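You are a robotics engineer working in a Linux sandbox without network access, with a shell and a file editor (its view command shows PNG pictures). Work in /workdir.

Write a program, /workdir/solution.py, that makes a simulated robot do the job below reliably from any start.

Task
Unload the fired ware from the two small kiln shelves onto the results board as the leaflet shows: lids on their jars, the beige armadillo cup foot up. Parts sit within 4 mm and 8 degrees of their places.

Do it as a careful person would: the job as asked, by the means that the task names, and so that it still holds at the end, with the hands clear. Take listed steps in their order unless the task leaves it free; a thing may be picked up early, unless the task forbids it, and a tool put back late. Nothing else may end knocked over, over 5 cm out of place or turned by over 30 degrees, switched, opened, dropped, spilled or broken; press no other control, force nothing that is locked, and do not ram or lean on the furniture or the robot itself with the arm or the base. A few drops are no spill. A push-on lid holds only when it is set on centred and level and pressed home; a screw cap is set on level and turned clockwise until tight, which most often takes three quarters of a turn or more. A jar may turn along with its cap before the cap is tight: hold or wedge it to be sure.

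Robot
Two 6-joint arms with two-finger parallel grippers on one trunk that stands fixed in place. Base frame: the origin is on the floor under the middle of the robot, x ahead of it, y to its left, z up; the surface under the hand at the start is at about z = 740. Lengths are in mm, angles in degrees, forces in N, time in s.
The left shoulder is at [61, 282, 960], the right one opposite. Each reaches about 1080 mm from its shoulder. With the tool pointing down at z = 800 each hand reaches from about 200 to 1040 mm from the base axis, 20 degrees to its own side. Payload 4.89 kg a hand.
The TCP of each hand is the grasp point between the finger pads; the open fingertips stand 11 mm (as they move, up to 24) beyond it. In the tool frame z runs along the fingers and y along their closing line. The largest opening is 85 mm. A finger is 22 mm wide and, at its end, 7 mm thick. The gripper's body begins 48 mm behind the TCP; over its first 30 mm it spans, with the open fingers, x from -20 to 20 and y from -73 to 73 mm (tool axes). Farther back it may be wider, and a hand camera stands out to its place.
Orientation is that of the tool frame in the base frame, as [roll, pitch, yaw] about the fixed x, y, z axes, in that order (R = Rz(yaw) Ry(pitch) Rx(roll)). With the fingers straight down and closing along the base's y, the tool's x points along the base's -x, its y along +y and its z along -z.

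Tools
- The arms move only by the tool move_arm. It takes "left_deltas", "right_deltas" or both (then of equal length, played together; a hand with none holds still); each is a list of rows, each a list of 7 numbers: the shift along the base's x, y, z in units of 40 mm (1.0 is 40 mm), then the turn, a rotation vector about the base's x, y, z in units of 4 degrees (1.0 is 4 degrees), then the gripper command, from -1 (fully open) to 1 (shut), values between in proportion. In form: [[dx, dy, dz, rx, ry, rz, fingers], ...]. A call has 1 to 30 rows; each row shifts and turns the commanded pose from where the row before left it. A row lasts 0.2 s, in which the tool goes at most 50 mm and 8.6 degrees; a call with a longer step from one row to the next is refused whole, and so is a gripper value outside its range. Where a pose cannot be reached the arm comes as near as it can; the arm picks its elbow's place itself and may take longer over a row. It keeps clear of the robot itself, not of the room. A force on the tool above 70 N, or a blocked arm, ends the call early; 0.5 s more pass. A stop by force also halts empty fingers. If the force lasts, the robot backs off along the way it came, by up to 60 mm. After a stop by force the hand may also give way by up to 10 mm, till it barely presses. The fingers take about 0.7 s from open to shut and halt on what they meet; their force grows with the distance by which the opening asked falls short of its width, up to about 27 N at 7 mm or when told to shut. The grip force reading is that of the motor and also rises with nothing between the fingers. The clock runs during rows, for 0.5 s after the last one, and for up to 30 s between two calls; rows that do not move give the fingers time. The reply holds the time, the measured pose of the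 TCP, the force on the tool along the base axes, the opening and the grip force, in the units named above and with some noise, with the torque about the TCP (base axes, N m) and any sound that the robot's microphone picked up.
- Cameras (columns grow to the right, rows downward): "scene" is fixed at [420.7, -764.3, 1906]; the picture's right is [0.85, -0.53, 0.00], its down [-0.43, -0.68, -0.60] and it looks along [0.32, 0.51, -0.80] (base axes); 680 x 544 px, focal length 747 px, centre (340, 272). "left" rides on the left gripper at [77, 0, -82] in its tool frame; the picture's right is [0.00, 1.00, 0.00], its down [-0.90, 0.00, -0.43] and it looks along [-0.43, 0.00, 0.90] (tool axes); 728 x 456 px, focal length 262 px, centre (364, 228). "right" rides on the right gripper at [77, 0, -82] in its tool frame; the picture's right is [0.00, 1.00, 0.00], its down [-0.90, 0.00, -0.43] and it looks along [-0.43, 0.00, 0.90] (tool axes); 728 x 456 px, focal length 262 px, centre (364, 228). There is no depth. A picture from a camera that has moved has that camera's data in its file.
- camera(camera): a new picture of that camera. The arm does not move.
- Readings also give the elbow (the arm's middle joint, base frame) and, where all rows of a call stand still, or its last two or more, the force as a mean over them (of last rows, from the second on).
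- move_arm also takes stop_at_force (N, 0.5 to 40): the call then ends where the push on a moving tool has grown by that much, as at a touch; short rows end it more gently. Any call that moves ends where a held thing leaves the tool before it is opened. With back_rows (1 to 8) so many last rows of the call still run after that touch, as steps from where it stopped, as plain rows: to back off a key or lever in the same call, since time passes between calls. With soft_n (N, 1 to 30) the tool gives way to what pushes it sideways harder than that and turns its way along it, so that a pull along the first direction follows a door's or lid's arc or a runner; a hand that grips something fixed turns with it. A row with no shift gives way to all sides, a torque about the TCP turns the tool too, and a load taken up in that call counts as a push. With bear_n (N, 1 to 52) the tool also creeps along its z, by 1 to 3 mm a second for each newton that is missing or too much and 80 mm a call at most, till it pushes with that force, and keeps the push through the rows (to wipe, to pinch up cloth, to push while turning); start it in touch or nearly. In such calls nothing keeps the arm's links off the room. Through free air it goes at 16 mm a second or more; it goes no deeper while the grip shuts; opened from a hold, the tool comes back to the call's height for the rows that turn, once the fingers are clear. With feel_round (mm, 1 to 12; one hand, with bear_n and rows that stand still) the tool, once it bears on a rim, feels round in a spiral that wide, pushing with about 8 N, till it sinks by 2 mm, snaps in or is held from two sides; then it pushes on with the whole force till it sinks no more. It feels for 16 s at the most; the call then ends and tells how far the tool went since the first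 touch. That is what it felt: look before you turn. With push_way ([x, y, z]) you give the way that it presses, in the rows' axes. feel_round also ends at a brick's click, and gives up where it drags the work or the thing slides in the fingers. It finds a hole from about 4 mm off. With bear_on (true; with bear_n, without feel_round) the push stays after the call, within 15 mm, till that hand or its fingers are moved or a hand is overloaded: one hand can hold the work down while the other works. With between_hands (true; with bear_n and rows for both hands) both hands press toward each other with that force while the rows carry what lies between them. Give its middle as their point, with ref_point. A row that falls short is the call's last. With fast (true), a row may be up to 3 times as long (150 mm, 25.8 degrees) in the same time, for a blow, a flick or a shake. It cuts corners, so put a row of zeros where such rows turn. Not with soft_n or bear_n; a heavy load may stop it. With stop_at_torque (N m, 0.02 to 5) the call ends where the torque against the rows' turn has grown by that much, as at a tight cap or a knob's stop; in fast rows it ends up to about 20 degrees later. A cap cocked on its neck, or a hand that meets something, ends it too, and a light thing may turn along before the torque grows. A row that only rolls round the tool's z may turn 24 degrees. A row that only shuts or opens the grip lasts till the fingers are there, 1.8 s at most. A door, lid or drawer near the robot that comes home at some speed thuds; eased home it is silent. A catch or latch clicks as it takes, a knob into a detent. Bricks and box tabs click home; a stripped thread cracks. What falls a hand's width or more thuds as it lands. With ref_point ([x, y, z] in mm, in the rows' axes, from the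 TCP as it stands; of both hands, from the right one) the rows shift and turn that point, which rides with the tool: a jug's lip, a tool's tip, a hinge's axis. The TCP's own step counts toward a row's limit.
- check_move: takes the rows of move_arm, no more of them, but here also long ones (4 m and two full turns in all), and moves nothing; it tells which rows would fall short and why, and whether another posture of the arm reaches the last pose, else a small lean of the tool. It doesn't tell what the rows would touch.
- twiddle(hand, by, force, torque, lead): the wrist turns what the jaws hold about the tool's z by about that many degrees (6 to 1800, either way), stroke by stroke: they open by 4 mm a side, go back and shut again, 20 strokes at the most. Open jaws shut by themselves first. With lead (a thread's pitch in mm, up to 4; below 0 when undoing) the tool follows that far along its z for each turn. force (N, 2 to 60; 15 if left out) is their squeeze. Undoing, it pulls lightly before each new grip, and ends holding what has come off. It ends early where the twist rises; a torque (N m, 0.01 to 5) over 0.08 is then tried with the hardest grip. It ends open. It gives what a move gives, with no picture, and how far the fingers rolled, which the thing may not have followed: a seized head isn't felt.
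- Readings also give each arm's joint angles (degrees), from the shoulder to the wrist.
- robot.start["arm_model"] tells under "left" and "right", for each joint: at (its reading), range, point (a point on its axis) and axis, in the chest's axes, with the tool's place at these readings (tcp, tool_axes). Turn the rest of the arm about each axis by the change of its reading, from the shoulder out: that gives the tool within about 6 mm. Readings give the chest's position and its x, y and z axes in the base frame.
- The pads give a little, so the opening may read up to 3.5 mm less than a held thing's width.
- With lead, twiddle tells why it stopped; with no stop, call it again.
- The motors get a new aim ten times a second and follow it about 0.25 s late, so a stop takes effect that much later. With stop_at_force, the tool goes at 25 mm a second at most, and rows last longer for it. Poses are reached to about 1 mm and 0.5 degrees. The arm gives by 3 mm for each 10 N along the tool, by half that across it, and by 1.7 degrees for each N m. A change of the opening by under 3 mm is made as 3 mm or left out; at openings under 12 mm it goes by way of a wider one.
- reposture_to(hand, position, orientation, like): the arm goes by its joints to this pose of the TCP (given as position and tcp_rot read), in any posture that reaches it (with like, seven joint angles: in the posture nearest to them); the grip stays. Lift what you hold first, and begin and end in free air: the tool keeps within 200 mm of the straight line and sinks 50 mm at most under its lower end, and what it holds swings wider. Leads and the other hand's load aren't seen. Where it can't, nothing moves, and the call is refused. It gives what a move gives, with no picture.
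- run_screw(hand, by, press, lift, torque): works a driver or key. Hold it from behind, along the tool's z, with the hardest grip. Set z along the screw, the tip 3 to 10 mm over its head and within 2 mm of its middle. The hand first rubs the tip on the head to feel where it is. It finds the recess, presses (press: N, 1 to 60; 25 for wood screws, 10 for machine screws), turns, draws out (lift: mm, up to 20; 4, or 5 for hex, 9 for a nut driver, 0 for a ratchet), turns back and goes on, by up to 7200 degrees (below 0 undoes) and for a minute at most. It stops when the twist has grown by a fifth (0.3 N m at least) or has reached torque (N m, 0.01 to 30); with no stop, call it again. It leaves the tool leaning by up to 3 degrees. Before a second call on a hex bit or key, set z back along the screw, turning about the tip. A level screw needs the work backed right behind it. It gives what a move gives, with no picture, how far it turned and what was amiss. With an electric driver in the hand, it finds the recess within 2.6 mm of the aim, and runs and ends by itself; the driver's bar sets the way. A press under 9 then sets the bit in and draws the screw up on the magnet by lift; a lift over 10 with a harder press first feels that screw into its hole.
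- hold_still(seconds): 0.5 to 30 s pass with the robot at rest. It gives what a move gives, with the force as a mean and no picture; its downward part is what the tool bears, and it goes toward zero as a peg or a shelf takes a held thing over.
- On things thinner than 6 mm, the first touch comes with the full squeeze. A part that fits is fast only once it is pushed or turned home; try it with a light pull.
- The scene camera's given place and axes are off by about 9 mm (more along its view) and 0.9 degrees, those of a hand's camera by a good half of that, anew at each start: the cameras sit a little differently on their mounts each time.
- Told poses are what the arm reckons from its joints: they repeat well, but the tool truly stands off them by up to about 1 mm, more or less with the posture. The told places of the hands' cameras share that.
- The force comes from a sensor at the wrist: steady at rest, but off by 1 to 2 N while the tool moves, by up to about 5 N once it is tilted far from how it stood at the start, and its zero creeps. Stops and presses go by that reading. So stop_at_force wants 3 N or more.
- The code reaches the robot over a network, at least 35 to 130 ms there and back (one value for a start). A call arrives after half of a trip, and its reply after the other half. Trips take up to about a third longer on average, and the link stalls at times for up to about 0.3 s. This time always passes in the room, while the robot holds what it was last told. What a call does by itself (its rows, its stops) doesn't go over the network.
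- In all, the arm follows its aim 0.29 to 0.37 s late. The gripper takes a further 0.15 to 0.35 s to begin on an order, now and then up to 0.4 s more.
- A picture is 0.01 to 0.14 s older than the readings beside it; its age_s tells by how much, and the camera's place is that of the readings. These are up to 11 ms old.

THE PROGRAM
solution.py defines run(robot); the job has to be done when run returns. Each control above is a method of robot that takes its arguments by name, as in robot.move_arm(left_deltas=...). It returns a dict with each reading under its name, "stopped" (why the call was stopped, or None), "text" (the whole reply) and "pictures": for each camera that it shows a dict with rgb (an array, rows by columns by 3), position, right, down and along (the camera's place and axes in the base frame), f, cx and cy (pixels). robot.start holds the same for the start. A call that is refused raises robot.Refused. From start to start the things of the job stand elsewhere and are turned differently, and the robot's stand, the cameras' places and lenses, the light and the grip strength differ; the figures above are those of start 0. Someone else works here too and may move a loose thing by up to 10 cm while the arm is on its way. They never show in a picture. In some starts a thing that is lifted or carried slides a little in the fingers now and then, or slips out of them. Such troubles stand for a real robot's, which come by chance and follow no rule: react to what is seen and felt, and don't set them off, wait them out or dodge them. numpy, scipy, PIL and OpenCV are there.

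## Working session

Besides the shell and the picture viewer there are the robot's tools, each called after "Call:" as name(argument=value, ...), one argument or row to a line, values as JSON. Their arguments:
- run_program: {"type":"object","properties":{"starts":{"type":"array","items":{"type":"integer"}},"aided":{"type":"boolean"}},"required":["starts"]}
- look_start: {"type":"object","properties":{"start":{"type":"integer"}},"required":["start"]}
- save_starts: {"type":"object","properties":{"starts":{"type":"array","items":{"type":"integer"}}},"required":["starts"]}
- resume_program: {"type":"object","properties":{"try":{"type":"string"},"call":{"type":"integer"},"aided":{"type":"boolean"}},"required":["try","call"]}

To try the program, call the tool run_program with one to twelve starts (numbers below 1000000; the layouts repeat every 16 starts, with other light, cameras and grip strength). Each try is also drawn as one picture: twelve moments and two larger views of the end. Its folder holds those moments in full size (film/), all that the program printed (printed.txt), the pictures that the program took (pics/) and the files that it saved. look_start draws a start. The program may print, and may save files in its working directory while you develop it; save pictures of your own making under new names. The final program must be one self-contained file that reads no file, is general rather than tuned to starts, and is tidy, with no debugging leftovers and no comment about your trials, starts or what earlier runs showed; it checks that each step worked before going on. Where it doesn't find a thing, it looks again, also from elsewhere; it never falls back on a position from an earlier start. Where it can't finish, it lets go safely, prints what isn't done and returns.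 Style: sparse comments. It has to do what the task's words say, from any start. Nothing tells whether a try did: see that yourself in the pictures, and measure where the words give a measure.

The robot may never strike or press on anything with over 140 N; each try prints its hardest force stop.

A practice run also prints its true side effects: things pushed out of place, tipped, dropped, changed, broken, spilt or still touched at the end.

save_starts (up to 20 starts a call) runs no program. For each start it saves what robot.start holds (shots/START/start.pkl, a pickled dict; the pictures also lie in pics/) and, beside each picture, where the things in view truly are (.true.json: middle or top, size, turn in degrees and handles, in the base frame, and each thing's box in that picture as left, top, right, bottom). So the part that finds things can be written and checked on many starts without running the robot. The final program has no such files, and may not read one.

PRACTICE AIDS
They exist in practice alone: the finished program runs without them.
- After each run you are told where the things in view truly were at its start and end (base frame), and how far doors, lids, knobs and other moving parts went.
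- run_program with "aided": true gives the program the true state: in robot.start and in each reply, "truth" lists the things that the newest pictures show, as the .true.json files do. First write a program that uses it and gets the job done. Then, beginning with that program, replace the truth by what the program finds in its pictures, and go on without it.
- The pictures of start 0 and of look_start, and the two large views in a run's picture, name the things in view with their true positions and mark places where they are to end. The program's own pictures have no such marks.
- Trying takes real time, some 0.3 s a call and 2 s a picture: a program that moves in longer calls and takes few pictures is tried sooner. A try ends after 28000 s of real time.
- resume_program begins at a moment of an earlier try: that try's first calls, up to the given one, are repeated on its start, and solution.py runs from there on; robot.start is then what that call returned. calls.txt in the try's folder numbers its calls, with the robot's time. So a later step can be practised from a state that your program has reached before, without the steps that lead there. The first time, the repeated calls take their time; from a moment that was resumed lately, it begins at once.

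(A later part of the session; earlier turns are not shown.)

View /workdir/tmp/sc0.png

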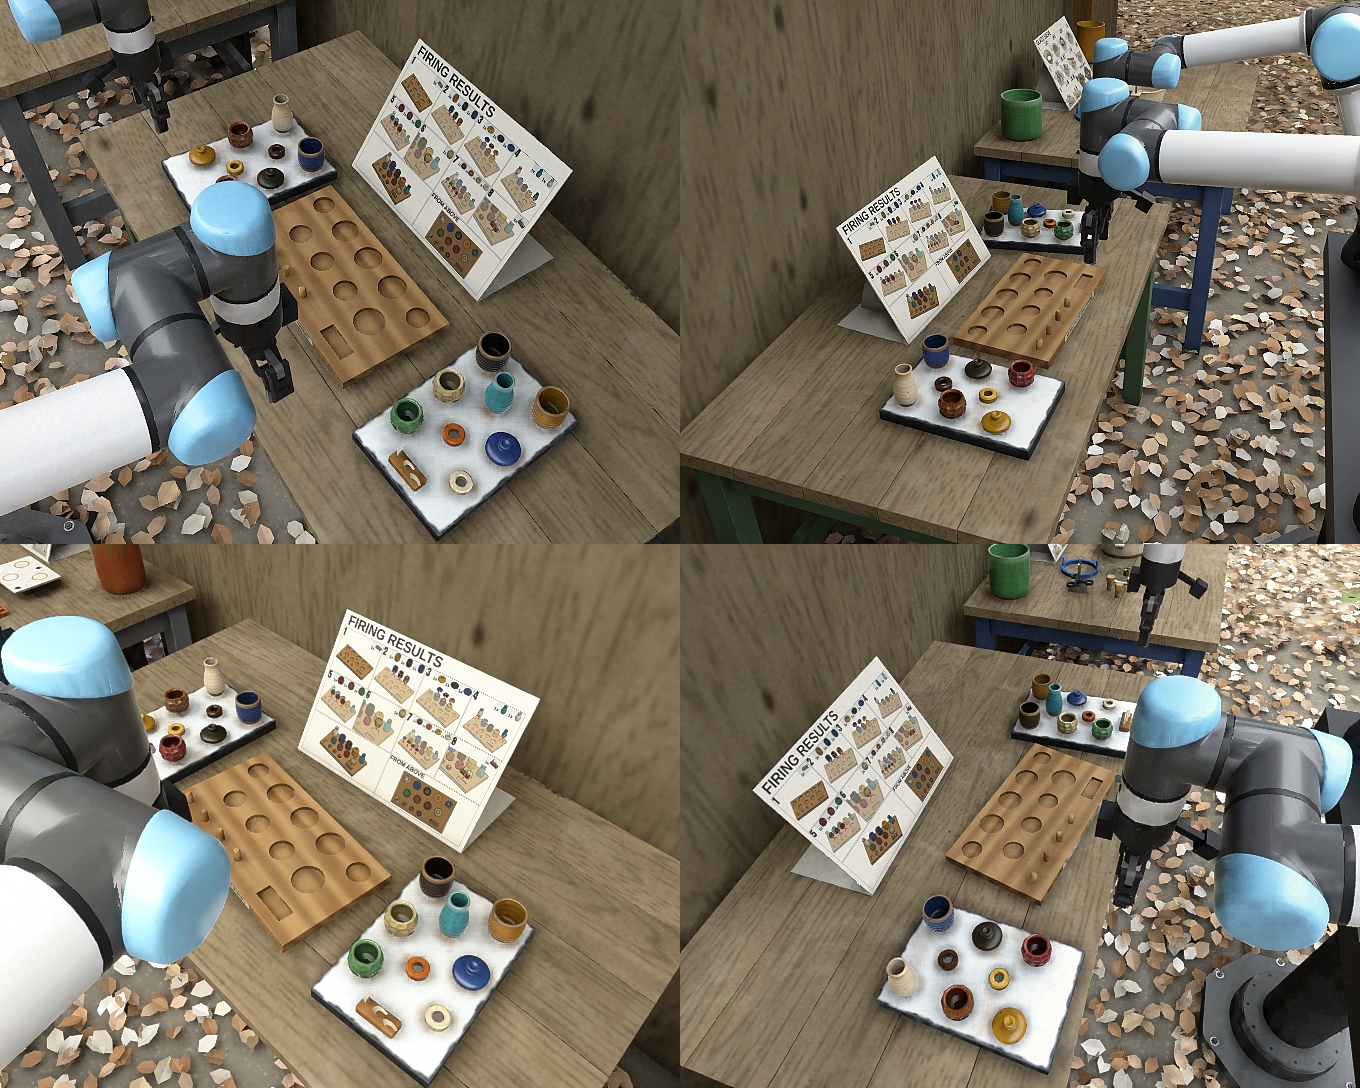

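View /workdir/tmp/sc1.png

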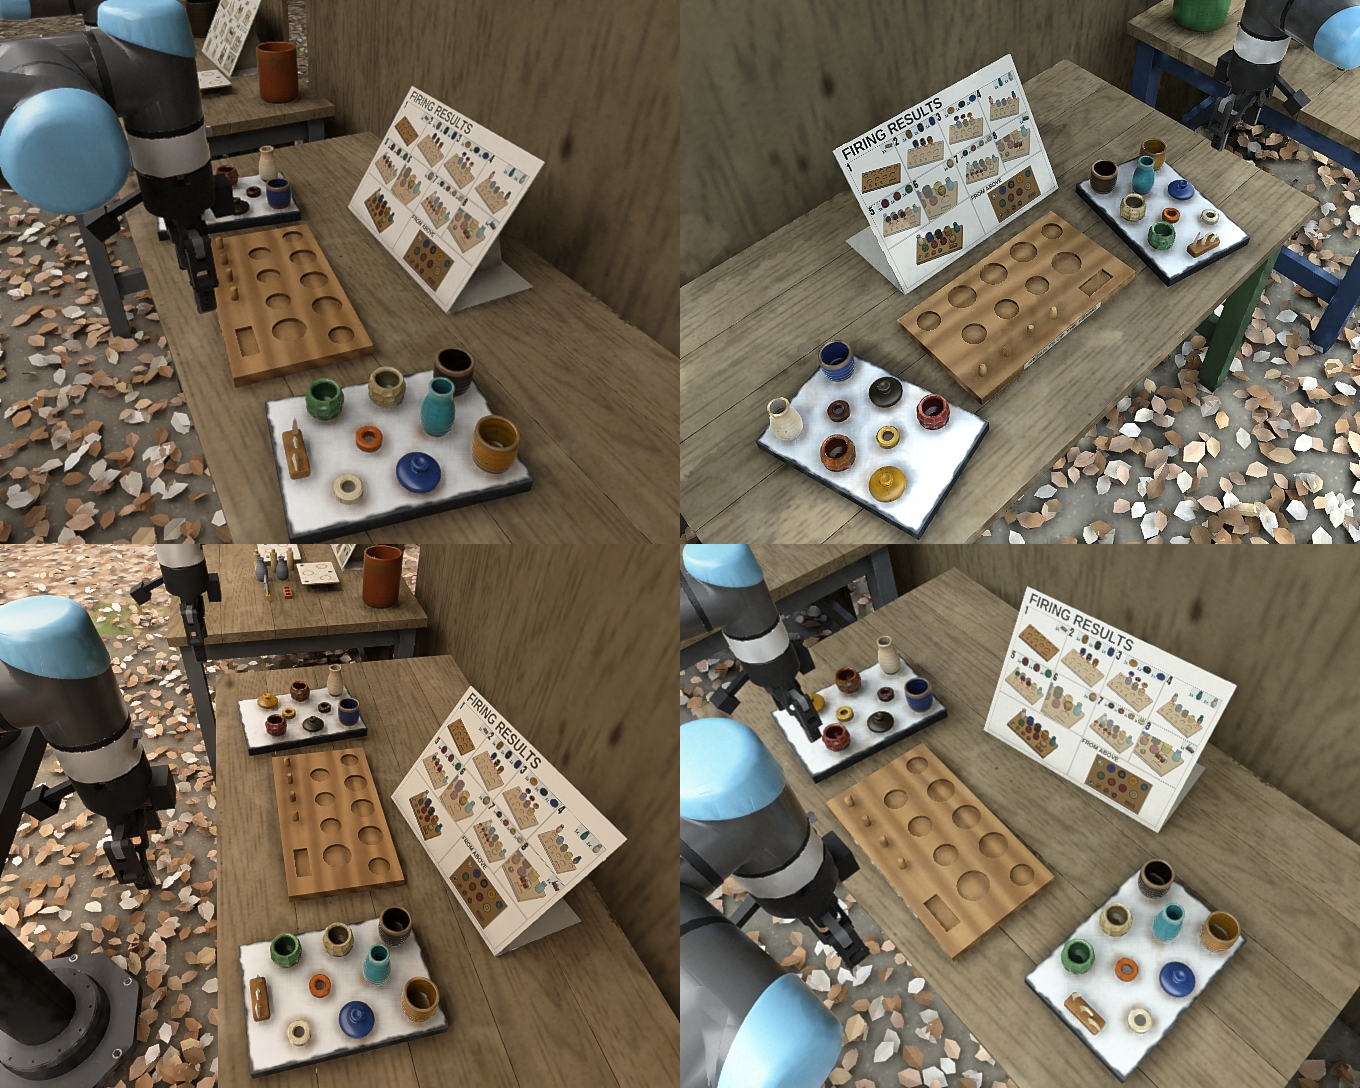

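View /workdir/tmp/sc2.png

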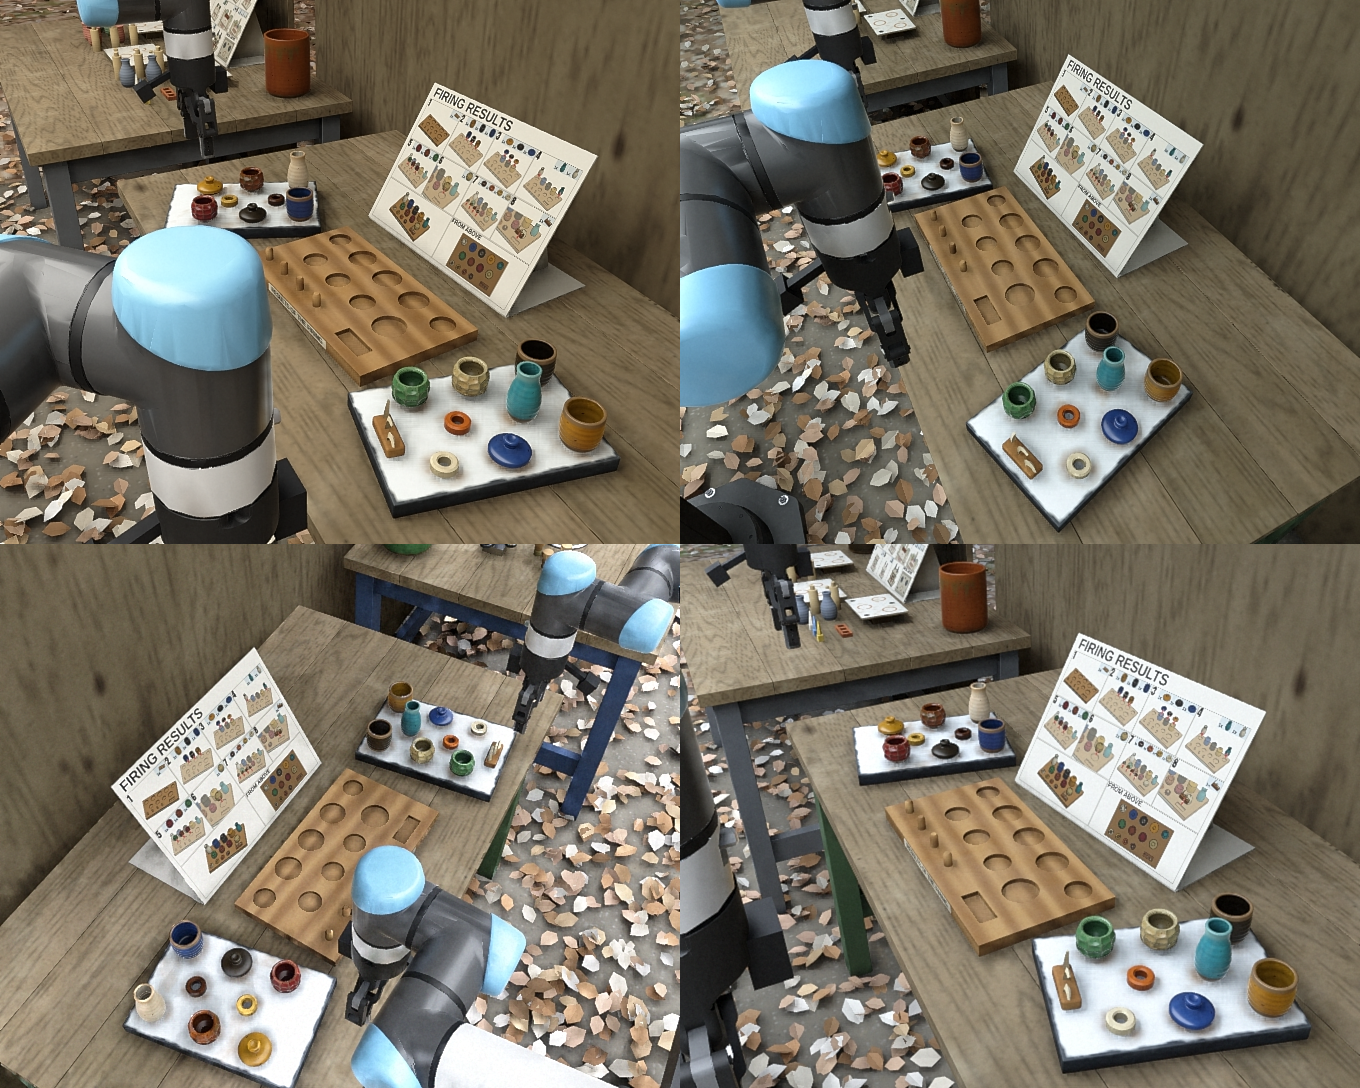

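View /workdir/tmp/sc3.png

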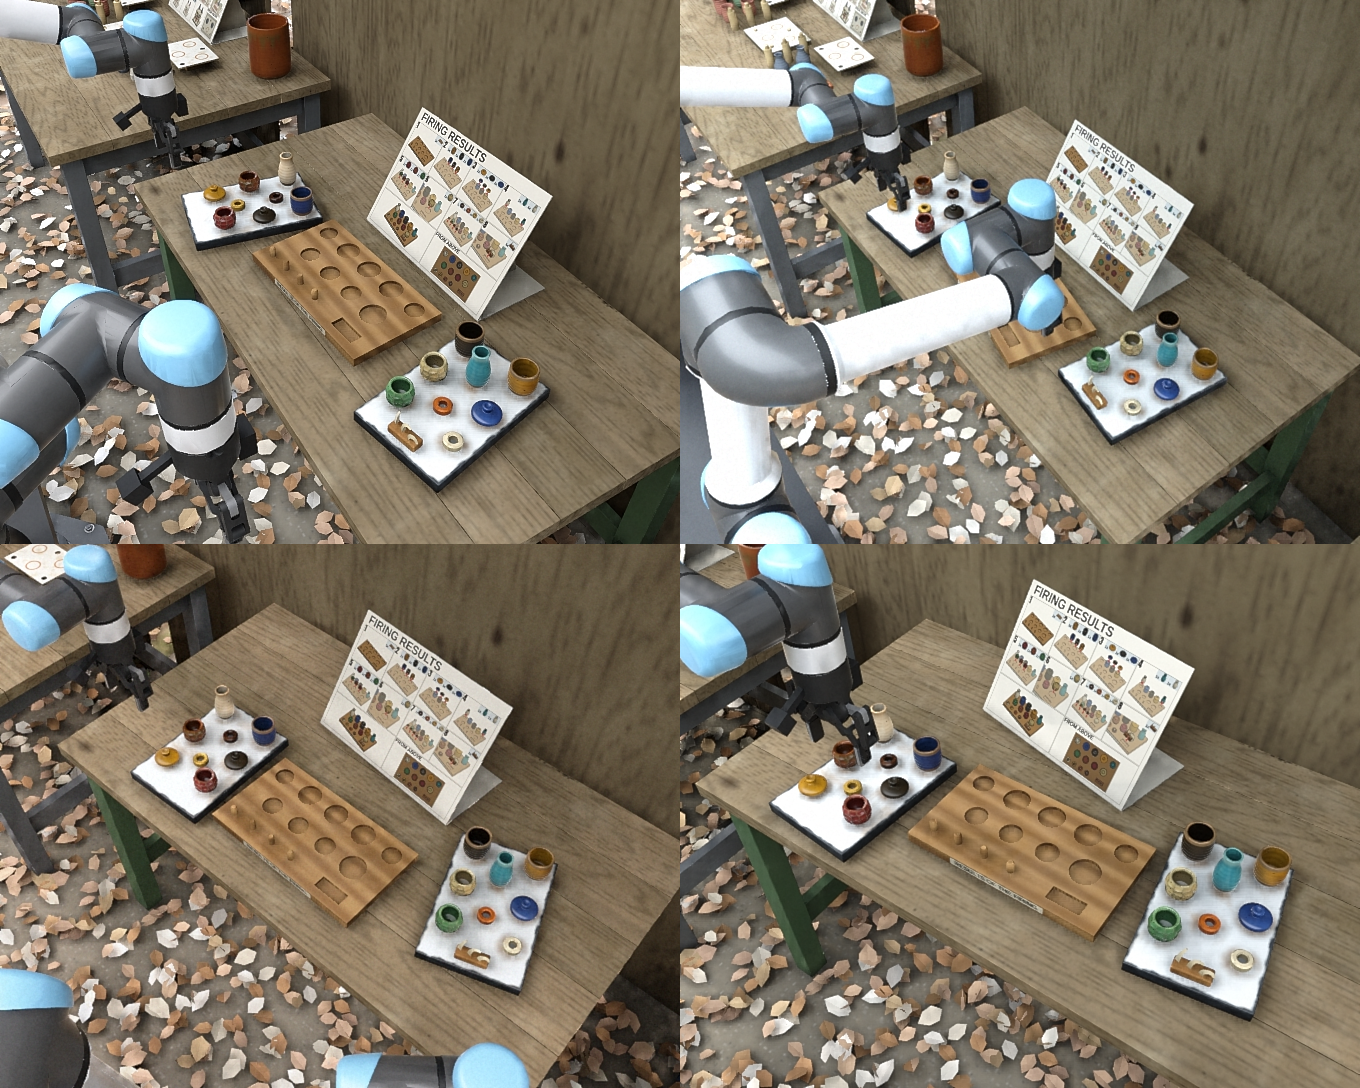

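```bash
cd /workdir; python3 -c "
import json,pickle
for s in range(16):
    d=pickle.load(open(f'shots/{s}/start.pkl','rb'))
    t=json.load(open(f'shots/{s}/pics/000_scene.true.json'))['things']
    print(s,len(t),d['left_position'],d['right_position'],d['chest position'],d['chest axes'][0], d['pictures']['left']['f'])
    print('   ',' '.join('%s(%d,%d,%d|%d)'%(x['name'].split()[-1][:4],*x['centre'],x['yaw']) for x in t))
"
```

```text
0 16 [685.1, 292.3, 993.2] [585.3, -304.1, 1074.2] [0.1, 0.0, 960.1] [1.0, -0.0004, 0.0] 261.8
    boar(867,-39,763|-90) cup(802,-357,787|-85) cup(876,361,787|-92) cup(782,234,787|-92) cup(892,-349,787|-85) jar(971,228,792|-92) lid(904,-478,781|-175) jar(992,-339,792|-85) lid(876,231,781|178) jar(1004,-469,792|-85) lid(786,364,781|178) vase(976,357,806|-92) vase(948,-409,806|-85) ring(814,-486,772|-85) ring(829,298,772|-92) ring(853,-417,772|-85)
1 16 [617.8, 190.6, 1077.5] [722.6, -322.0, 1009.3] [0.0, 0.0, 959.8] [1.0, -0.0004, 0.0] 261.8
    boar(812,-52,763|-94) cup(830,-360,787|-80) cup(841,371,787|-93) cup(745,245,787|-93) cup(919,-344,787|-80) jar(935,236,792|-93) lid(941,-472,781|-170) jar(1017,-327,792|-80) lid(840,241,781|177) jar(1040,-455,792|-80) lid(751,375,781|177) vase(941,366,806|-93) vase(979,-399,806|-80) ring(853,-488,772|-80) ring(793,308,772|-93) ring(886,-416,772|-80)
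2 16 [560.3, 210.7, 1074.8] [542.1, -142.8, 1069.4] [-0.0, -0.1, 960.0] [1.0, -0.0004, 0.0] 261.8
    boar(839,44,763|-98) cup(762,-255,787|-86) cup(934,463,787|-93) cup(836,339,787|-93) cup(852,-248,787|-86) jar(1026,328,792|-93) lid(862,-378,781|-176) jar(951,-240,792|-86) lid(931,333,781|177) jar(961,-370,792|-86) lid(844,468,781|177) vase(1034,457,806|-93) vase(906,-309,806|-86) ring(772,-385,772|-86) ring(885,401,772|-93) ring(812,-316,772|-86)
3 16 [578.8, 264.7, 1015.9] [643.8, -333.5, 1050.7] [0.1, -0.1, 960.0] [1.0, -0.0004, 0.0] 261.8
    boar(787,-17,763|-102) cup(702,-304,787|-88) cup(790,437,787|-93) cup(693,312,787|-93) cup(792,-301,787|-88) jar(882,301,792|-93) lid(796,-431,781|-178) jar(892,-298,792|-88) lid(788,307,781|177) jar(896,-427,792|-88) lid(700,441,781|177) vase(889,431,806|-93) vase(844,-364,806|-88) ring(706,-434,772|-88) ring(741,374,772|-93) ring(749,-367,772|-88)
4 16 [686.5, 285.9, 990.7] [677.8, -232.1, 995.8] [-0.2, 0.0, 960.1] [1.0, -0.0004, 0.0] 261.8
    boar(849,12,763|-97) cup(809,-294,787|-101) cup(883,439,787|-99) cup(773,326,787|-99) cup(898,-311,787|-101) jar(961,295,792|-99) lid(872,-439,781|169) jar(996,-331,792|-101) lid(867,310,781|171) jar(970,-458,792|-101) lid(794,454,781|171) vase(982,423,806|-99) vase(934,-385,806|-101) ring(784,-421,772|-101) ring(828,382,772|-99) ring(841,-366,772|-101)
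5 16 [416.4, 573.3, 1099.0] [679.0, -426.1, 1067.0] [0.2, 0.1, 959.9] [1.0, -0.0004, 0.0] 261.8
    boar(851,-104,763|-91) cup(744,-388,787|-103) cup(814,329,787|-74) cup(765,179,787|-74) cup(832,-408,787|-103) jar(947,233,792|-74) lid(804,-534,781|167) jar(930,-429,792|-103) lid(856,206,781|-164) jar(901,-556,792|-103) lid(728,303,781|-164) vase(910,357,806|-74) vase(867,-482,806|-103) ring(716,-515,772|-103) ring(789,254,772|-74) ring(774,-461,772|-103)
6 16 [623.6, 249.5, 1079.2] [567.1, -234.2, 1074.0] [-0.1, 0.2, 959.9] [1.0, -0.0004, 0.0] 261.8
    boar(840,73,763|-90) cup(713,-250,787|-87) cup(824,497,787|-84) cup(748,358,787|-84) cup(802,-245,787|-87) jar(937,378,792|-84) lid(809,-375,781|-177) jar(902,-240,792|-87) lid(843,368,781|-174) jar(909,-370,792|-87) lid(735,488,781|-174) vase(924,507,806|-84) vase(856,-308,806|-87) ring(719,-380,772|-87) ring(786,427,772|-84) ring(761,-313,772|-87)
7 16 [682.2, 179.1, 984.8] [521.2, -205.9, 1089.6] [0.1, 0.0, 960.0] [1.0, -0.0004, 0.0] 261.8
    boar(763,-23,763|-93) cup(782,-362,787|-90) cup(867,393,787|-98) cup(759,278,787|-98) cup(872,-361,787|-90) jar(947,250,792|-98) lid(872,-491,781|-180) jar(972,-361,792|-90) lid(853,264,781|172) jar(972,-491,792|-90) lid(778,406,781|172) vase(966,379,806|-98) vase(922,-426,806|-90) ring(782,-492,772|-90) ring(813,335,772|-98) ring(827,-427,772|-90)
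8 16 [668.7, 261.2, 986.6] [418.4, -597.3, 993.7] [-0.2, -0.0, 960.0] [1.0, -0.0004, 0.0] 261.8
    boar(854,41,763|-85) cup(792,-250,787|-102) cup(836,476,787|-113) cup(703,391,787|-113) cup(880,-268,787|-102) jar(878,318,792|-113) lid(854,-395,781|168) jar(978,-288,792|-102) lid(791,354,781|157) jar(952,-416,792|-102) lid(753,511,781|157) vase(928,438,806|-113) vase(916,-342,806|-102) ring(766,-377,772|-102) ring(769,433,772|-113) ring(823,-322,772|-102)
9 16 [681.4, 278.3, 1024.1] [589.9, -269.0, 1049.8] [-0.0, -0.0, 960.0] [1.0, -0.0004, 0.0] 261.8
    boar(854,50,763|-89) cup(743,-288,787|-74) cup(827,456,787|-98) cup(719,341,787|-98) cup(830,-263,787|-74) jar(907,313,792|-98) lid(866,-388,781|-164) jar(926,-235,792|-74) lid(813,327,781|172) jar(962,-360,792|-74) lid(738,470,781|172) vase(926,442,806|-98) vase(896,-311,806|-74) ring(780,-413,772|-74) ring(773,399,772|-98) ring(805,-338,772|-74)
10 16 [600.5, 244.6, 1017.8] [596.7, -338.1, 1044.5] [-0.0, -0.1, 960.1] [1.0, -0.0004, 0.0] 261.8
    boar(833,-77,763|-94) cup(711,-390,787|-85) cup(859,348,787|-82) cup(788,207,787|-82) cup(801,-382,787|-85) jar(976,233,792|-82) lid(812,-512,781|-175) jar(900,-374,792|-85) lid(882,220,781|-172) jar(911,-503,792|-85) lid(770,336,781|-172) vase(958,362,806|-82) vase(856,-443,806|-85) ring(722,-520,772|-85) ring(824,277,772|-82) ring(761,-451,772|-85)
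11 16 [574.4, 193.1, 1081.9] [373.3, -639.3, 1089.5] [-0.1, -0.1, 960.1] [1.0, -0.0004, 0.0] 261.8
    boar(796,-67,763|-89) cup(824,-353,787|-107) cup(867,387,787|-102) cup(751,279,787|-102) cup(910,-379,787|-107) jar(937,239,792|-102) lid(872,-504,781|163) jar(1006,-408,792|-107) lid(844,259,781|168) jar(968,-533,792|-107) lid(779,406,781|168) vase(964,366,806|-102) vase(939,-456,806|-107) ring(786,-478,772|-107) ring(809,333,772|-102) ring(848,-429,772|-107)
12 16 [615.2, 233.0, 998.2] [362.9, -650.4, 1072.5] [-0.1, 0.1, 959.9] [1.0, -0.0004, 0.0] 261.8
    boar(859,-85,763|-85) cup(782,-427,787|-78) cup(831,333,787|-101) cup(717,224,787|-101) cup(870,-409,787|-78) jar(903,186,792|-101) lid(897,-536,781|-168) jar(968,-388,792|-78) lid(810,205,781|169) jar(995,-516,792|-78) lid(743,351,781|169) vase(929,314,806|-101) vase(933,-462,806|-78) ring(809,-554,772|-78) ring(774,279,772|-101) ring(840,-481,772|-78)
13 16 [622.5, 206.2, 1005.5] [635.6, -309.5, 1058.2] [0.1, -0.0, 959.9] [1.0, -0.0004, 0.0] 261.8
    boar(811,-12,763|-100) cup(815,-315,787|-96) cup(821,438,787|-85) cup(743,301,787|-85) cup(905,-325,787|-96) jar(932,318,792|-85) lid(891,-454,781|174) jar(1004,-336,792|-96) lid(837,309,781|-175) jar(990,-465,792|-96) lid(731,430,781|-175) vase(920,447,806|-85) vase(947,-395,806|-96) ring(801,-445,772|-96) ring(782,370,772|-85) ring(853,-385,772|-96)
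14 16 [637.3, 328.0, 1077.5] [404.3, -617.3, 1030.7] [-0.0, -0.1, 959.9] [1.0, -0.0004, 0.0] 261.8
    boar(796,2,763|-91) cup(808,-346,787|-71) cup(814,399,787|-88) cup(728,266,787|-88) cup(893,-318,787|-71) jar(918,273,792|-88) lid(935,-441,781|-161) jar(988,-286,792|-71) lid(823,270,781|-178) jar(1030,-409,792|-71) lid(724,396,781|-178) vase(914,403,806|-88) vase(962,-363,806|-71) ring(850,-470,772|-71) ring(771,333,772|-88) ring(872,-394,772|-71)
15 16 [605.8, 230.2, 1065.3] [397.5, -597.0, 1058.3] [0.2, 0.0, 960.2] [1.0, -0.0004, 0.0] 261.8
    boar(828,41,763|-90) cup(780,-249,787|-82) cup(790,460,787|-95) cup(690,337,787|-95) cup(869,-236,787|-82) jar(879,322,792|-95) lid(888,-365,781|-172) jar(968,-222,792|-82) lid(784,330,781|175) jar(987,-350,792|-82) lid(700,467,781|175) vase(889,452,806|-95) vase(928,-293,806|-82) ring(799,-378,772|-82) ring(740,398,772|-95) ring(834,-307,772|-82)
```

```bash
cd /workdir; cat > tmp/a.py <<'E'
import pickle,numpy as np
d=pickle.load(open('shots/0/start.pkl','rb'))
p=d['pictures']['scene']
def ray(p,u,v): return p['along']+p['right']*(u-p['cx'])/p['f']+p['down']*(v-p['cy'])/p['f']
def hit(p,u,v,z):
    r=ray(p,u,v); return p['position']+r*(z-p['position'][2])/r[2]
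a=hit(p,353,165,740);b=hit(p,479,301,740);print(a,b,np.linalg.norm(a-b))
for z in range(940,1060,20):
    c=hit(p,419,39,z);e=hit(p,573,165,z);print(z,c,e,np.linalg.norm(c-e),np.linalg.norm(c-a),(c-a)@(b-a)/np.linalg.norm(a-b))
E
python3 tmp/a.py
python3 -c "
from PIL import Image
im=Image.open('/workdir/shots/5/pics/000_scene.png').crop((140,40,420,300)).resize((1120,1040),Image.LANCZOS); im.save('/workdir/tmp/l.png')"
```

```text
[1063.89075189  203.53024742  740.        ] [1070.82513965 -225.83275883  740.        ] 429.4189991948848
940 [1271.57080912  274.77030043  940.        ] [1289.83541063 -174.24596257  940.        ] 449.3875833900916 296.99520421188316 -67.87708353531471
960 [1253.95443626  253.25745777  960.        ] [1271.84088867 -186.46240227  960.        ] 440.08349263667344 294.9525378201082 -46.65152049825355
980 [1236.3380634   231.74461511  980.        ] [1253.84636671 -198.67884197  980.        ] 430.77940188325533 296.87392238488354 -25.4259574611925
1000 [1218.72169054  210.23177245 1000.        ] [1235.85184475 -210.89528167 1000.        ] 421.4753111298373 302.68387800120576 -4.200394424131339
1020 [1201.10531768  188.71892979 1020.        ] [1217.85732279 -223.11172136 1020.        ] 412.17122037641934 312.1653603388934 17.025168612929594
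1040 [1183.48894482  167.20608713 1040.        ] [1199.86280083 -235.32816106 1040.        ] 402.8671296230014 324.9971882542572 38.25073164999064
```

View /workdir/tmp/l.png

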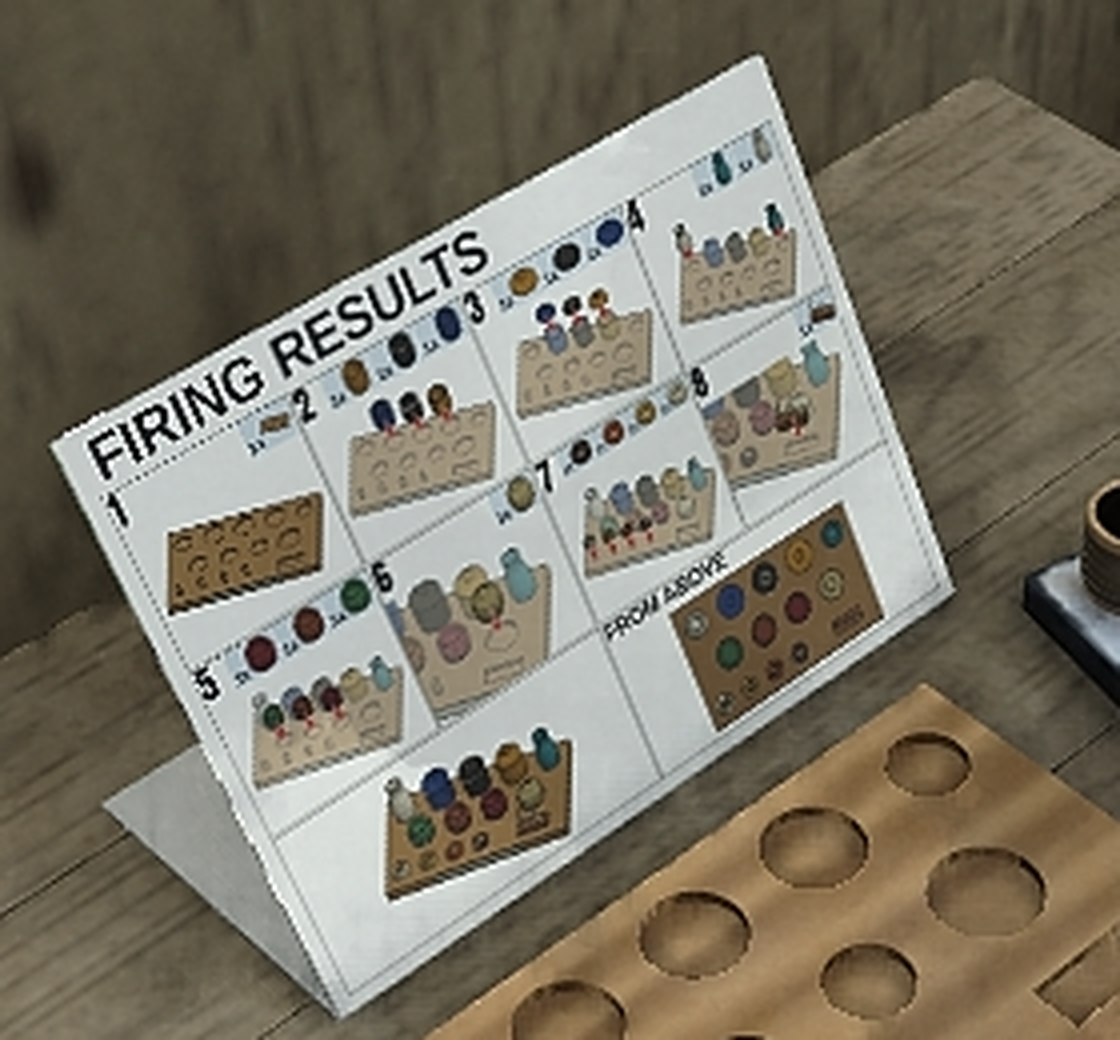

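```bash
cd /workdir; mkdir -p dev; cat > dev/mini.py <<'E'
import numpy as np, time, pickle
from scipy.spatial.transform import Rotation as Rot
DOWN=np.diag([-1.,1,-1])
def rz(a): return Rot.from_euler('z',a,degrees=True).as_matrix()
def ry(a): return Rot.from_euler('y',a,degrees=True).as_matrix()
def rx(a): return Rot.from_euler('x',a,degrees=True).as_matrix()
class M:
    def __init__(s,robot):
        s.r=robot; s.last=robot.start; s.g={'left':-1,'right':-1}; s.pics=[]
    def pose(s,h):
        return np.array(s.last[h+'_position'],float), Rot.from_euler('xyz',s.last[h+'_tcp_rot'],degrees=True).as_matrix()
    def go(s,h,p,R=None,g=None,step=40,**kw):
        p0,R0=s.pose(h)
        if R is None: R=R0
        if g is not None: s.g[h]=g
        d=np.array(p,float)-p0; w=np.degrees(Rot.from_matrix(R@R0.T).as_rotvec())
        n=max(1,int(np.ceil(max(np.linalg.norm(d)/step,np.linalg.norm(w)/8))))
        row=[*(d/n/40),*(w/n/4),s.g[h]]
        while n>0:
            t=time.time()
            s.last=s.r.move_arm(**{h+'_deltas':[[float(x) for x in row]]*min(n,30)},**kw); n-=30
        p1,R1=s.pose(h)
        print('go',h,np.round(p,1),'err',np.round(p1-p,1),np.round(np.degrees(Rot.from_matrix(R1@R.T).as_rotvec()),2),s.last['stopped'],'t',s.last['t'],'pics',list(s.last.get('pictures',{})),'F',s.last[h+'_contact_force'],'w',s.last[h+'_gripper_width'],'J',s.last[h+'_joint angles'],'real %.1f'%(time.time()-t))
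    def cam(s,c):
        t=time.time()
        r=s.r.camera(camera=c); s.pics.append((c,r['pictures'][c],r.get('truth'))); print('cam',c,len(s.pics)-1,'real %.1f'%(time.time()-t), r['t'] if 't' in r else None)
        return r
    def save(s): pickle.dump(s.pics,open('pics.pkl','wb'))
E
cat dev/mini.py > solution.py; cat >> solution.py <<'E'
def run(robot):
    m=M(robot)
    print([a for a in dir(robot) if not a.startswith('_')])
    m.go('right',[700,-300,1050],DOWN)
    print(m.last['text'])
    r=m.cam('right'); print(r['text']); print(r.keys())
    n=np.array([-0.86,0,0.51]); up=np.array([0.51,0,0.86])
    R=ry(-50)@DOWN
    for v,y in [(215,-120),(215,-10),(215,100),(130,100),(130,-10),(130,-120),(60,-90),(60,70)]:
        c=np.array([1068,y,740])+up*(v+15)+n*150
        p=c-R@np.array([77,0,-82])
        m.go('right',p,R)
        m.cam('right')
    m.go('right',[800,-40,1000],DOWN)
    m.cam('right')
    m.go('right',[880,-40,900],DOWN)
    m.cam('right')
    m.go('right',[900,-410,920],DOWN)
    m.cam('right')
    m.go('right',[790,-410,860],DOWN)
    m.cam('right')
    m.go('left',[900,300,920],DOWN)
    m.cam('left')
    m.save()
E
```

```text
(no output)
```

Call:
run_program(
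  starts=[0],
  aided=true,
)

```text
start 0: the program ran to its end; ended at 23 s after 28 calls; force stops 0; side effects: none; picture: runs/002_start0/film.png
truly, at the start (base frame, mm): results board middle [867.0, -39.0, 763.0], turned -90.0 degrees; armadillo cup middle [802.0, -357.0, 787.0], turned -85.0 degrees; armadillo cup middle [876.0, 361.0, 787.0], turned -92.0 degrees; armadillo cup middle [782.0, 234.0, 787.0], turned -92.0 degrees; armadillo cup middle [892.0, -349.0, 787.0], turned -85.0 degrees; spice jar middle [971.0, 228.0, 792.0], turned -92.0 degrees; spice jar lid middle [904.0, -478.0, 781.0], turned -175.0 degrees; spice jar middle [992.0, -339.0, 792.0], turned -85.0 degrees; spice jar lid middle [876.0, 231.0, 781.0], turned 178.0 degrees; spice jar middle [1004.0, -469.0, 792.0], turned -85.0 degrees; spice jar lid middle [786.0, 364.0, 781.0], turned 178.0 degrees; posy vase middle [976.0, 357.0, 806.0], turned -92.0 degrees; posy vase middle [948.0, -409.0, 806.0], turned -85.0 degrees; draw ring middle [814.0, -486.0, 772.0], turned -85.0 degrees; draw ring middle [829.0, 298.0, 772.0], turned -92.0 degrees; draw ring middle [853.0, -417.0, 772.0], turned -85.0 degrees
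truly, at the end (base frame, mm): results board middle [867.0, -39.0, 763.0], turned -90.0 degrees; armadillo cup middle [802.0, -357.0, 787.0], turned -85.0 degrees; armadillo cup middle [876.0, 361.0, 787.0], turned -92.0 degrees; armadillo cup middle [782.0, 234.0, 787.0], turned -92.0 degrees; armadillo cup middle [892.0, -349.0, 787.0], turned -85.0 degrees; spice jar middle [971.0, 228.0, 792.0], turned -92.0 degrees; spice jar lid middle [904.0, -478.0, 781.0], turned -175.0 degrees; spice jar middle [992.0, -339.0, 792.0], turned -85.0 degrees; spice jar lid middle [876.0, 231.0, 781.0], turned 178.0 degrees; spice jar middle [1004.0, -469.0, 792.0], turned -85.0 degrees; spice jar lid middle [786.0, 364.0, 781.0], turned 178.0 degrees; posy vase middle [976.0, 357.0, 806.0], turned -92.0 degrees; posy vase middle [948.0, -409.0, 806.0], turned -85.0 degrees; draw ring middle [814.0, -486.0, 772.0], turned -85.0 degrees; draw ring middle [829.0, 298.0, 772.0], turned -92.0 degrees; draw ring middle [853.0, -417.0, 772.0], turned -85.0 degrees
.5  -44.3    6.8] [ 0.07 12.1   0.07] None t 4.4 pics [] F [-0.2, 0.4, -1.2] w 85.1 J [8.1, 75.4, 0.0, 1.3, 114.3, 94.9, 6.4] real 2.0
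cam right 1 real 0.5 None
go right [1168.6  -10.  1020.6] err [-114.6 -152.7    6.7] [-0.16 11.6   0.06] None t 5.4 pics [] F [-0.1, 0.3, -0.7] w 85.1 J [8.2, 75.6, 0.0, 1.1, 114.8, 95.2, 6.4] real 0.7
cam right 2 real 0.6 None
go right [1168.6  100.  1020.6] err [-114.7 -260.7    6.8] [-0.16 11.5   0.06] None t 6.4 pics [] F [0.0, -0.1, -1.3] w 85.1 J [8.4, 75.7, 0.0, 1.1, 115.0, 95.3, 6.4] real 0.6
cam right 3 real 0.5 None
go right [1125.3  100.   947.5] err [ -71.4 -255.4   78. ] [ 0.31 11.2   0.08] None t 7.4 pics [] F [0.0, -0.1, -1.2] w 85.1 J [8.6, 75.6, 0.0, 1.8, 115.8, 95.1, 6.9] real 0.7
cam right 4 real 0.5 None
go right [1125.3  -10.   947.5] err [ -70.2 -140.5   74.7] [ 0.06 10.6   0.17] None t 8.4 pics [] F [0.1, 0.5, -1.3] w 85.1 J [9.0, 76.3, 0.0, 1.1, 116.5, 95.6, 6.9] real 0.7
cam right 5 real 0.5 None
go right [1125.3 -120.   947.5] err [-64.4 -28.7  65.5] [0.37 9.3  0.16] None t 9.4 pics [] F [-0.1, 0.0, -1.0] w 85.1 J [9.0, 77.2, 0.0, 1.5, 119.1, 95.5, 7.0] real 0.7
cam right 6 real 0.5 None
go right [1089.6  -90.   887.3] err [-16.  -29.8  63.8] [0.13 4.6  0.15] None t 10.9 pics [] F [0.7, 0.1, -1.2] w 85.1 J [10.9, 83.1, 0.0, 1.3, 129.3, 97.5, 7.7] real 1.0
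cam right 7 real 0.7 None
go right [1089.6   70.   887.3] err [ -16.6 -184.8   61.5] [-0.08  4.1   0.23] None t 11.9 pics [] F [-0.3, 0.4, -0.9] w 85.1 J [11.3, 83.4, 0.0, 1.1, 129.9, 98.0, 7.7] real 0.7
cam right 8 real 0.5 None
go right [ 800  -40 1000] err [-0.7  0.   0.1] [0.2 0.  0.2] None t 14.3 pics [] F [0.1, 0.0, -0.1] w 85.1 J [17.9, 50.6, 0.0, 37.7, 88.3, 89.8, 17.7] real 1.7
cam right 9 real 0.6 None
go right [880 -40 900] err [1.  0.5 0.3] [ 0.   0.1 -0.2] None t 16.1 pics [] F [-0.7, -0.6, 0.1] w 85.1 J [16.3, 74.4, 0.0, 5.6, 79.9, 90.0, 16.6] real 1.2
cam right 10 real 1.0 None
go right [ 900 -410  920] err [-0.7 -0.1 -0.2] [ 0.1  0.2 -0.2] None t 18.9 pics [] F [0.1, 0.1, 0.0] w 85.1 J [-8.5, 53.3, 0.0, 44.2, 97.4, 90.0, -8.3] real 1.9
cam right 11 real 0.9 None
go right [ 790 -410  860] err [ 0.2 -0.3  0. ] [-0.1 -0.3  0.2] None t 20.5 pics [] F [0.3, -0.2, -0.3] w 85.1 J [-9.8, 39.7, 0.0, 78.6, 118.6, 90.0, -9.9] real 1.1
cam right 12 real 0.8 None
go left [900 300 920] err [-0.7  0.1  0.2] [ 0.   0.2 -0.1] None t 22.5 pics [] F [0.0, 0.5, 0.1] w 85.1 J [-1.0, 55.0, 0.0, 41.1, 95.9, 90.0, -1.0] real 1.5
cam left 13 real 1.3 None
```

```bash
cd /workdir; ls -R runs/002_start0 | head -70; head -40 runs/002_start0/printed.txt; head runs/002_start0/calls.txt
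```

```text
runs/002_start0:
calls.txt
film
film.png
pics
pics.pkl
printed.txt
solution.py

runs/002_start0/film:
00_0s.png
01_0s.png
02_5s.png
03_5s.png
04_11s.png
05_11s.png
06_16s.png
07_16s.png
08_23s.png
09_23s.png
10_23s.png
11_23s.png

runs/002_start0/pics:
000_left.json
000_left.png
000_right.json
000_right.png
000_scene.json
000_scene.png
002_right.json
002_right.png
004_right.json
004_right.png
007_right.json
007_right.png
009_right.json
009_right.png
011_right.json
011_right.png
013_right.json
013_right.png
015_right.json
015_right.png
018_right.json
018_right.png
020_right.json
020_right.png
022_right.json
022_right.png
025_right.json
025_right.png
027_right.json
027_right.png
029_right.json
029_right.png
032_left.json
032_left.png
['Refused', 'start']
go right [ 700 -300 1050] err [-0.1  0.3 -0.9] [ 0.   0.2 -0.1] None t 1.4 pics [] F [-0.1, 0.0, -0.3] w 85.1 J [-1.2, 20.9, 0.0, 78.8, 99.4, 90.0, -1.2] real 1.0
t: 1.4
left_position: [685.2, 292.5, 993.2]
left_tcp_rot: [-180.0, 0.0, -180.0]
left_contact_force: [-0.2, 0.5, -0.2]
left_torque: [-0.07, -0.02, -0.01]
left_gripper_width: 85.1
left_finger_force: 0.1
left_joint angles: [-0.6, 20.8, 0.0, 87.3, 108.1, 90.0, -0.6]
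left_elbow: [210.9, 415.0, 1357.0]
right_position: [699.9, -299.7, 1049.1]
right_tcp_rot: [-180.0, -0.2, 179.9]
right_contact_force: [-0.1, 0.0, -0.3]
right_torque: [-0.02, -0.02, 0.01]
right_gripper_width: 85.1
right_finger_force: 0.0
right_joint angles: [-1.2, 20.9, 0.0, 78.8, 99.4, 90.0, -1.2]
right_elbow: [211.2, -415.9, 1356.9]
right joints allow a turn about the tool's z of: [170.0, -170.0]
chest position: [0.2, 0.0, 960.1]
chest axes: [[1.0, 0.0001, -0.0001], [-0.0001, 1.0, 0.0], [0.0001, 0.0, 1.0]]
cam right 0 real 0.6 None
taken
dict_keys(['stopped', 'text', 'taken', 'truth', 'pictures'])
go right [1168.6 -120.  1020.6] err [-115.5  -44.3    6.8] [ 0.07 12.1   0.07] None t 4.4 pics [] F [-0.2, 0.4, -1.2] w 85.1 J [8.1, 75.4, 0.0, 1.3, 114.3, 94.9, 6.4] real 2.0
cam right 1 real 0.5 None
go right [1168.6  -10.  1020.6] err [-114.6 -152.7    6.7] [-0.16 11.6   0.06] None t 5.4 pics [] F [-0.1, 0.3, -0.7] w 85.1 J [8.2, 75.6, 0.0, 1.1, 114.8, 95.2, 6.4] real 0.7
cam right 2 real 0.6 None
go right [1168.6  100.  1020.6] err [-114.7 -260.7    6.8] [-0.16 11.5   0.06] None t 6.4 pics [] F [0.0, -0.1, -1.3] w 85.1 J [8.4, 75.7, 0.0, 1.1, 115.0, 95.3, 6.4] real 0.6
cam right 3 real 0.5 None
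go right [1125.3  100.   947.5] err [ -71.4 -255.4   78. ] [ 0.31 11.2   0.08] None t 7.4 pics [] F [0.0, -0.1, -1.2] w 85.1 J [8.6, 75.6, 0.0, 1.8, 115.8, 95.1, 6.9] real 0.7
cam right 4 real 0.5 None
go right [1125.3  -10.   947.5] err [ -70.2 -140.5   74.7] [ 0.06 10.6   0.17] None t 8.4 pics [] F [0.1, 0.5, -1.3] w 85.1 J [9.0, 76.3, 0.0, 1.1, 116.5, 95.6, 6.9] real 0.7
cam right 5 real 0.5 None
go right [1125.3 -120.   947.5] err [-64.4 -28.7  65.5] [0.37 9.3  0.16] None t 9.4 pics [] F [-0.1, 0.0, -1.0] w 85.1 J [9.0, 77.2, 0.0, 1.5, 119.1, 95.5, 7.0] real 0.7
cam right 6 real 0.5 None
go right [1089.6  -90.   887.3] err [-16.  -29.8  63.8] [0.13 4.6  0.15] None t 10.9 pics [] F [0.7, 0.1, -1.2] w 85.1 J [10.9, 83.1, 0.0, 1.3, 129.3, 97.5, 7.7] real 1.0
cam right 7 real 0.7 None
go right [1089.6   70.   887.3] err [ -16.6 -184.8   61.5] [-0.08  4.1   0.23] None t 11.9 pics [] F [-0.3, 0.4, -0.9] w 85.1 J [11.3, 83.4, 0.0, 1.1, 129.9, 98.0, 7.7] real 0.7
1 1.4 s move_arm
2 1.4 s camera
3 4.4 s move_arm
4 4.5 s camera
5 5.4 s move_arm
6 5.5 s camera
7 6.4 s move_arm
8 6.5 s camera
9 7.4 s move_arm
10 7.5 s camera
```

View /workdir/runs/002_start0/film.png

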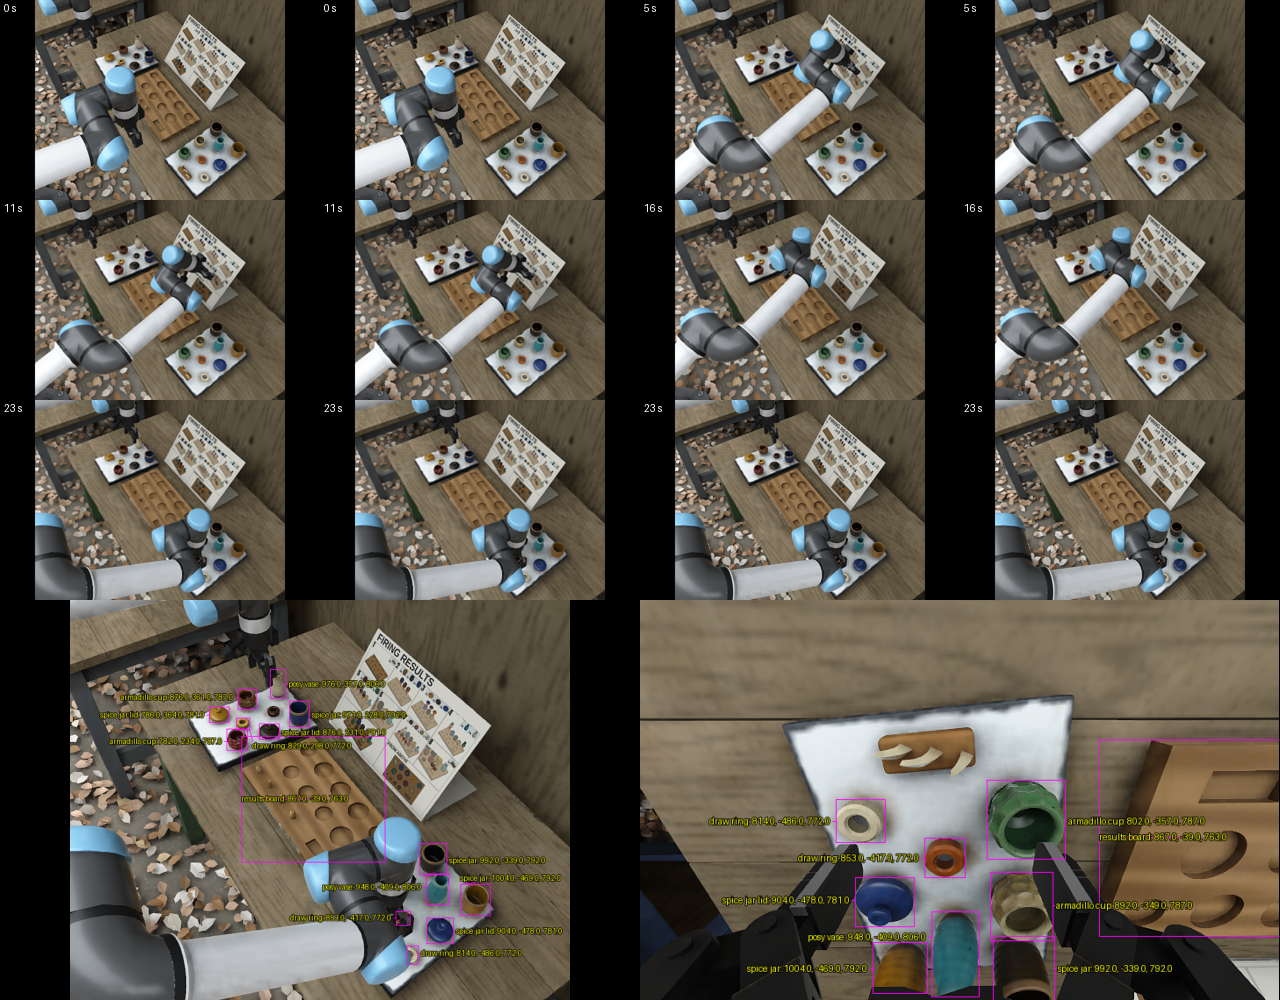

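```bash
cd /workdir; python3 -c "
import pickle,numpy as np,cv2
P=pickle.load(open('runs/002_start0/pics.pkl','rb'))
o=np.array([1064,203,740.]); ex=np.array([1071,-226,740.])-o; ex/=np.linalg.norm(ex); up=np.array([0.51,0.008,0.86])
outs=[]
for i in (1,7,10):
    p=P[i][1]
    U,V=np.meshgrid(np.arange(-20,450,1/3),np.arange(320,-10,-1/3))
    X=o+U[...,None]*ex+V[...,None]*up-p['position']
    z=X@p['along']
    im=cv2.remap(p['rgb'],(X@p['right']/z*p['f']+p['cx']).astype('f4'),(X@p['down']/z*p['f']+p['cy']).astype('f4'),cv2.INTER_CUBIC)
    cv2.imwrite(f'tmp/leaf{i}.png',im[...,::-1])
"
```

```text
(no output)
```

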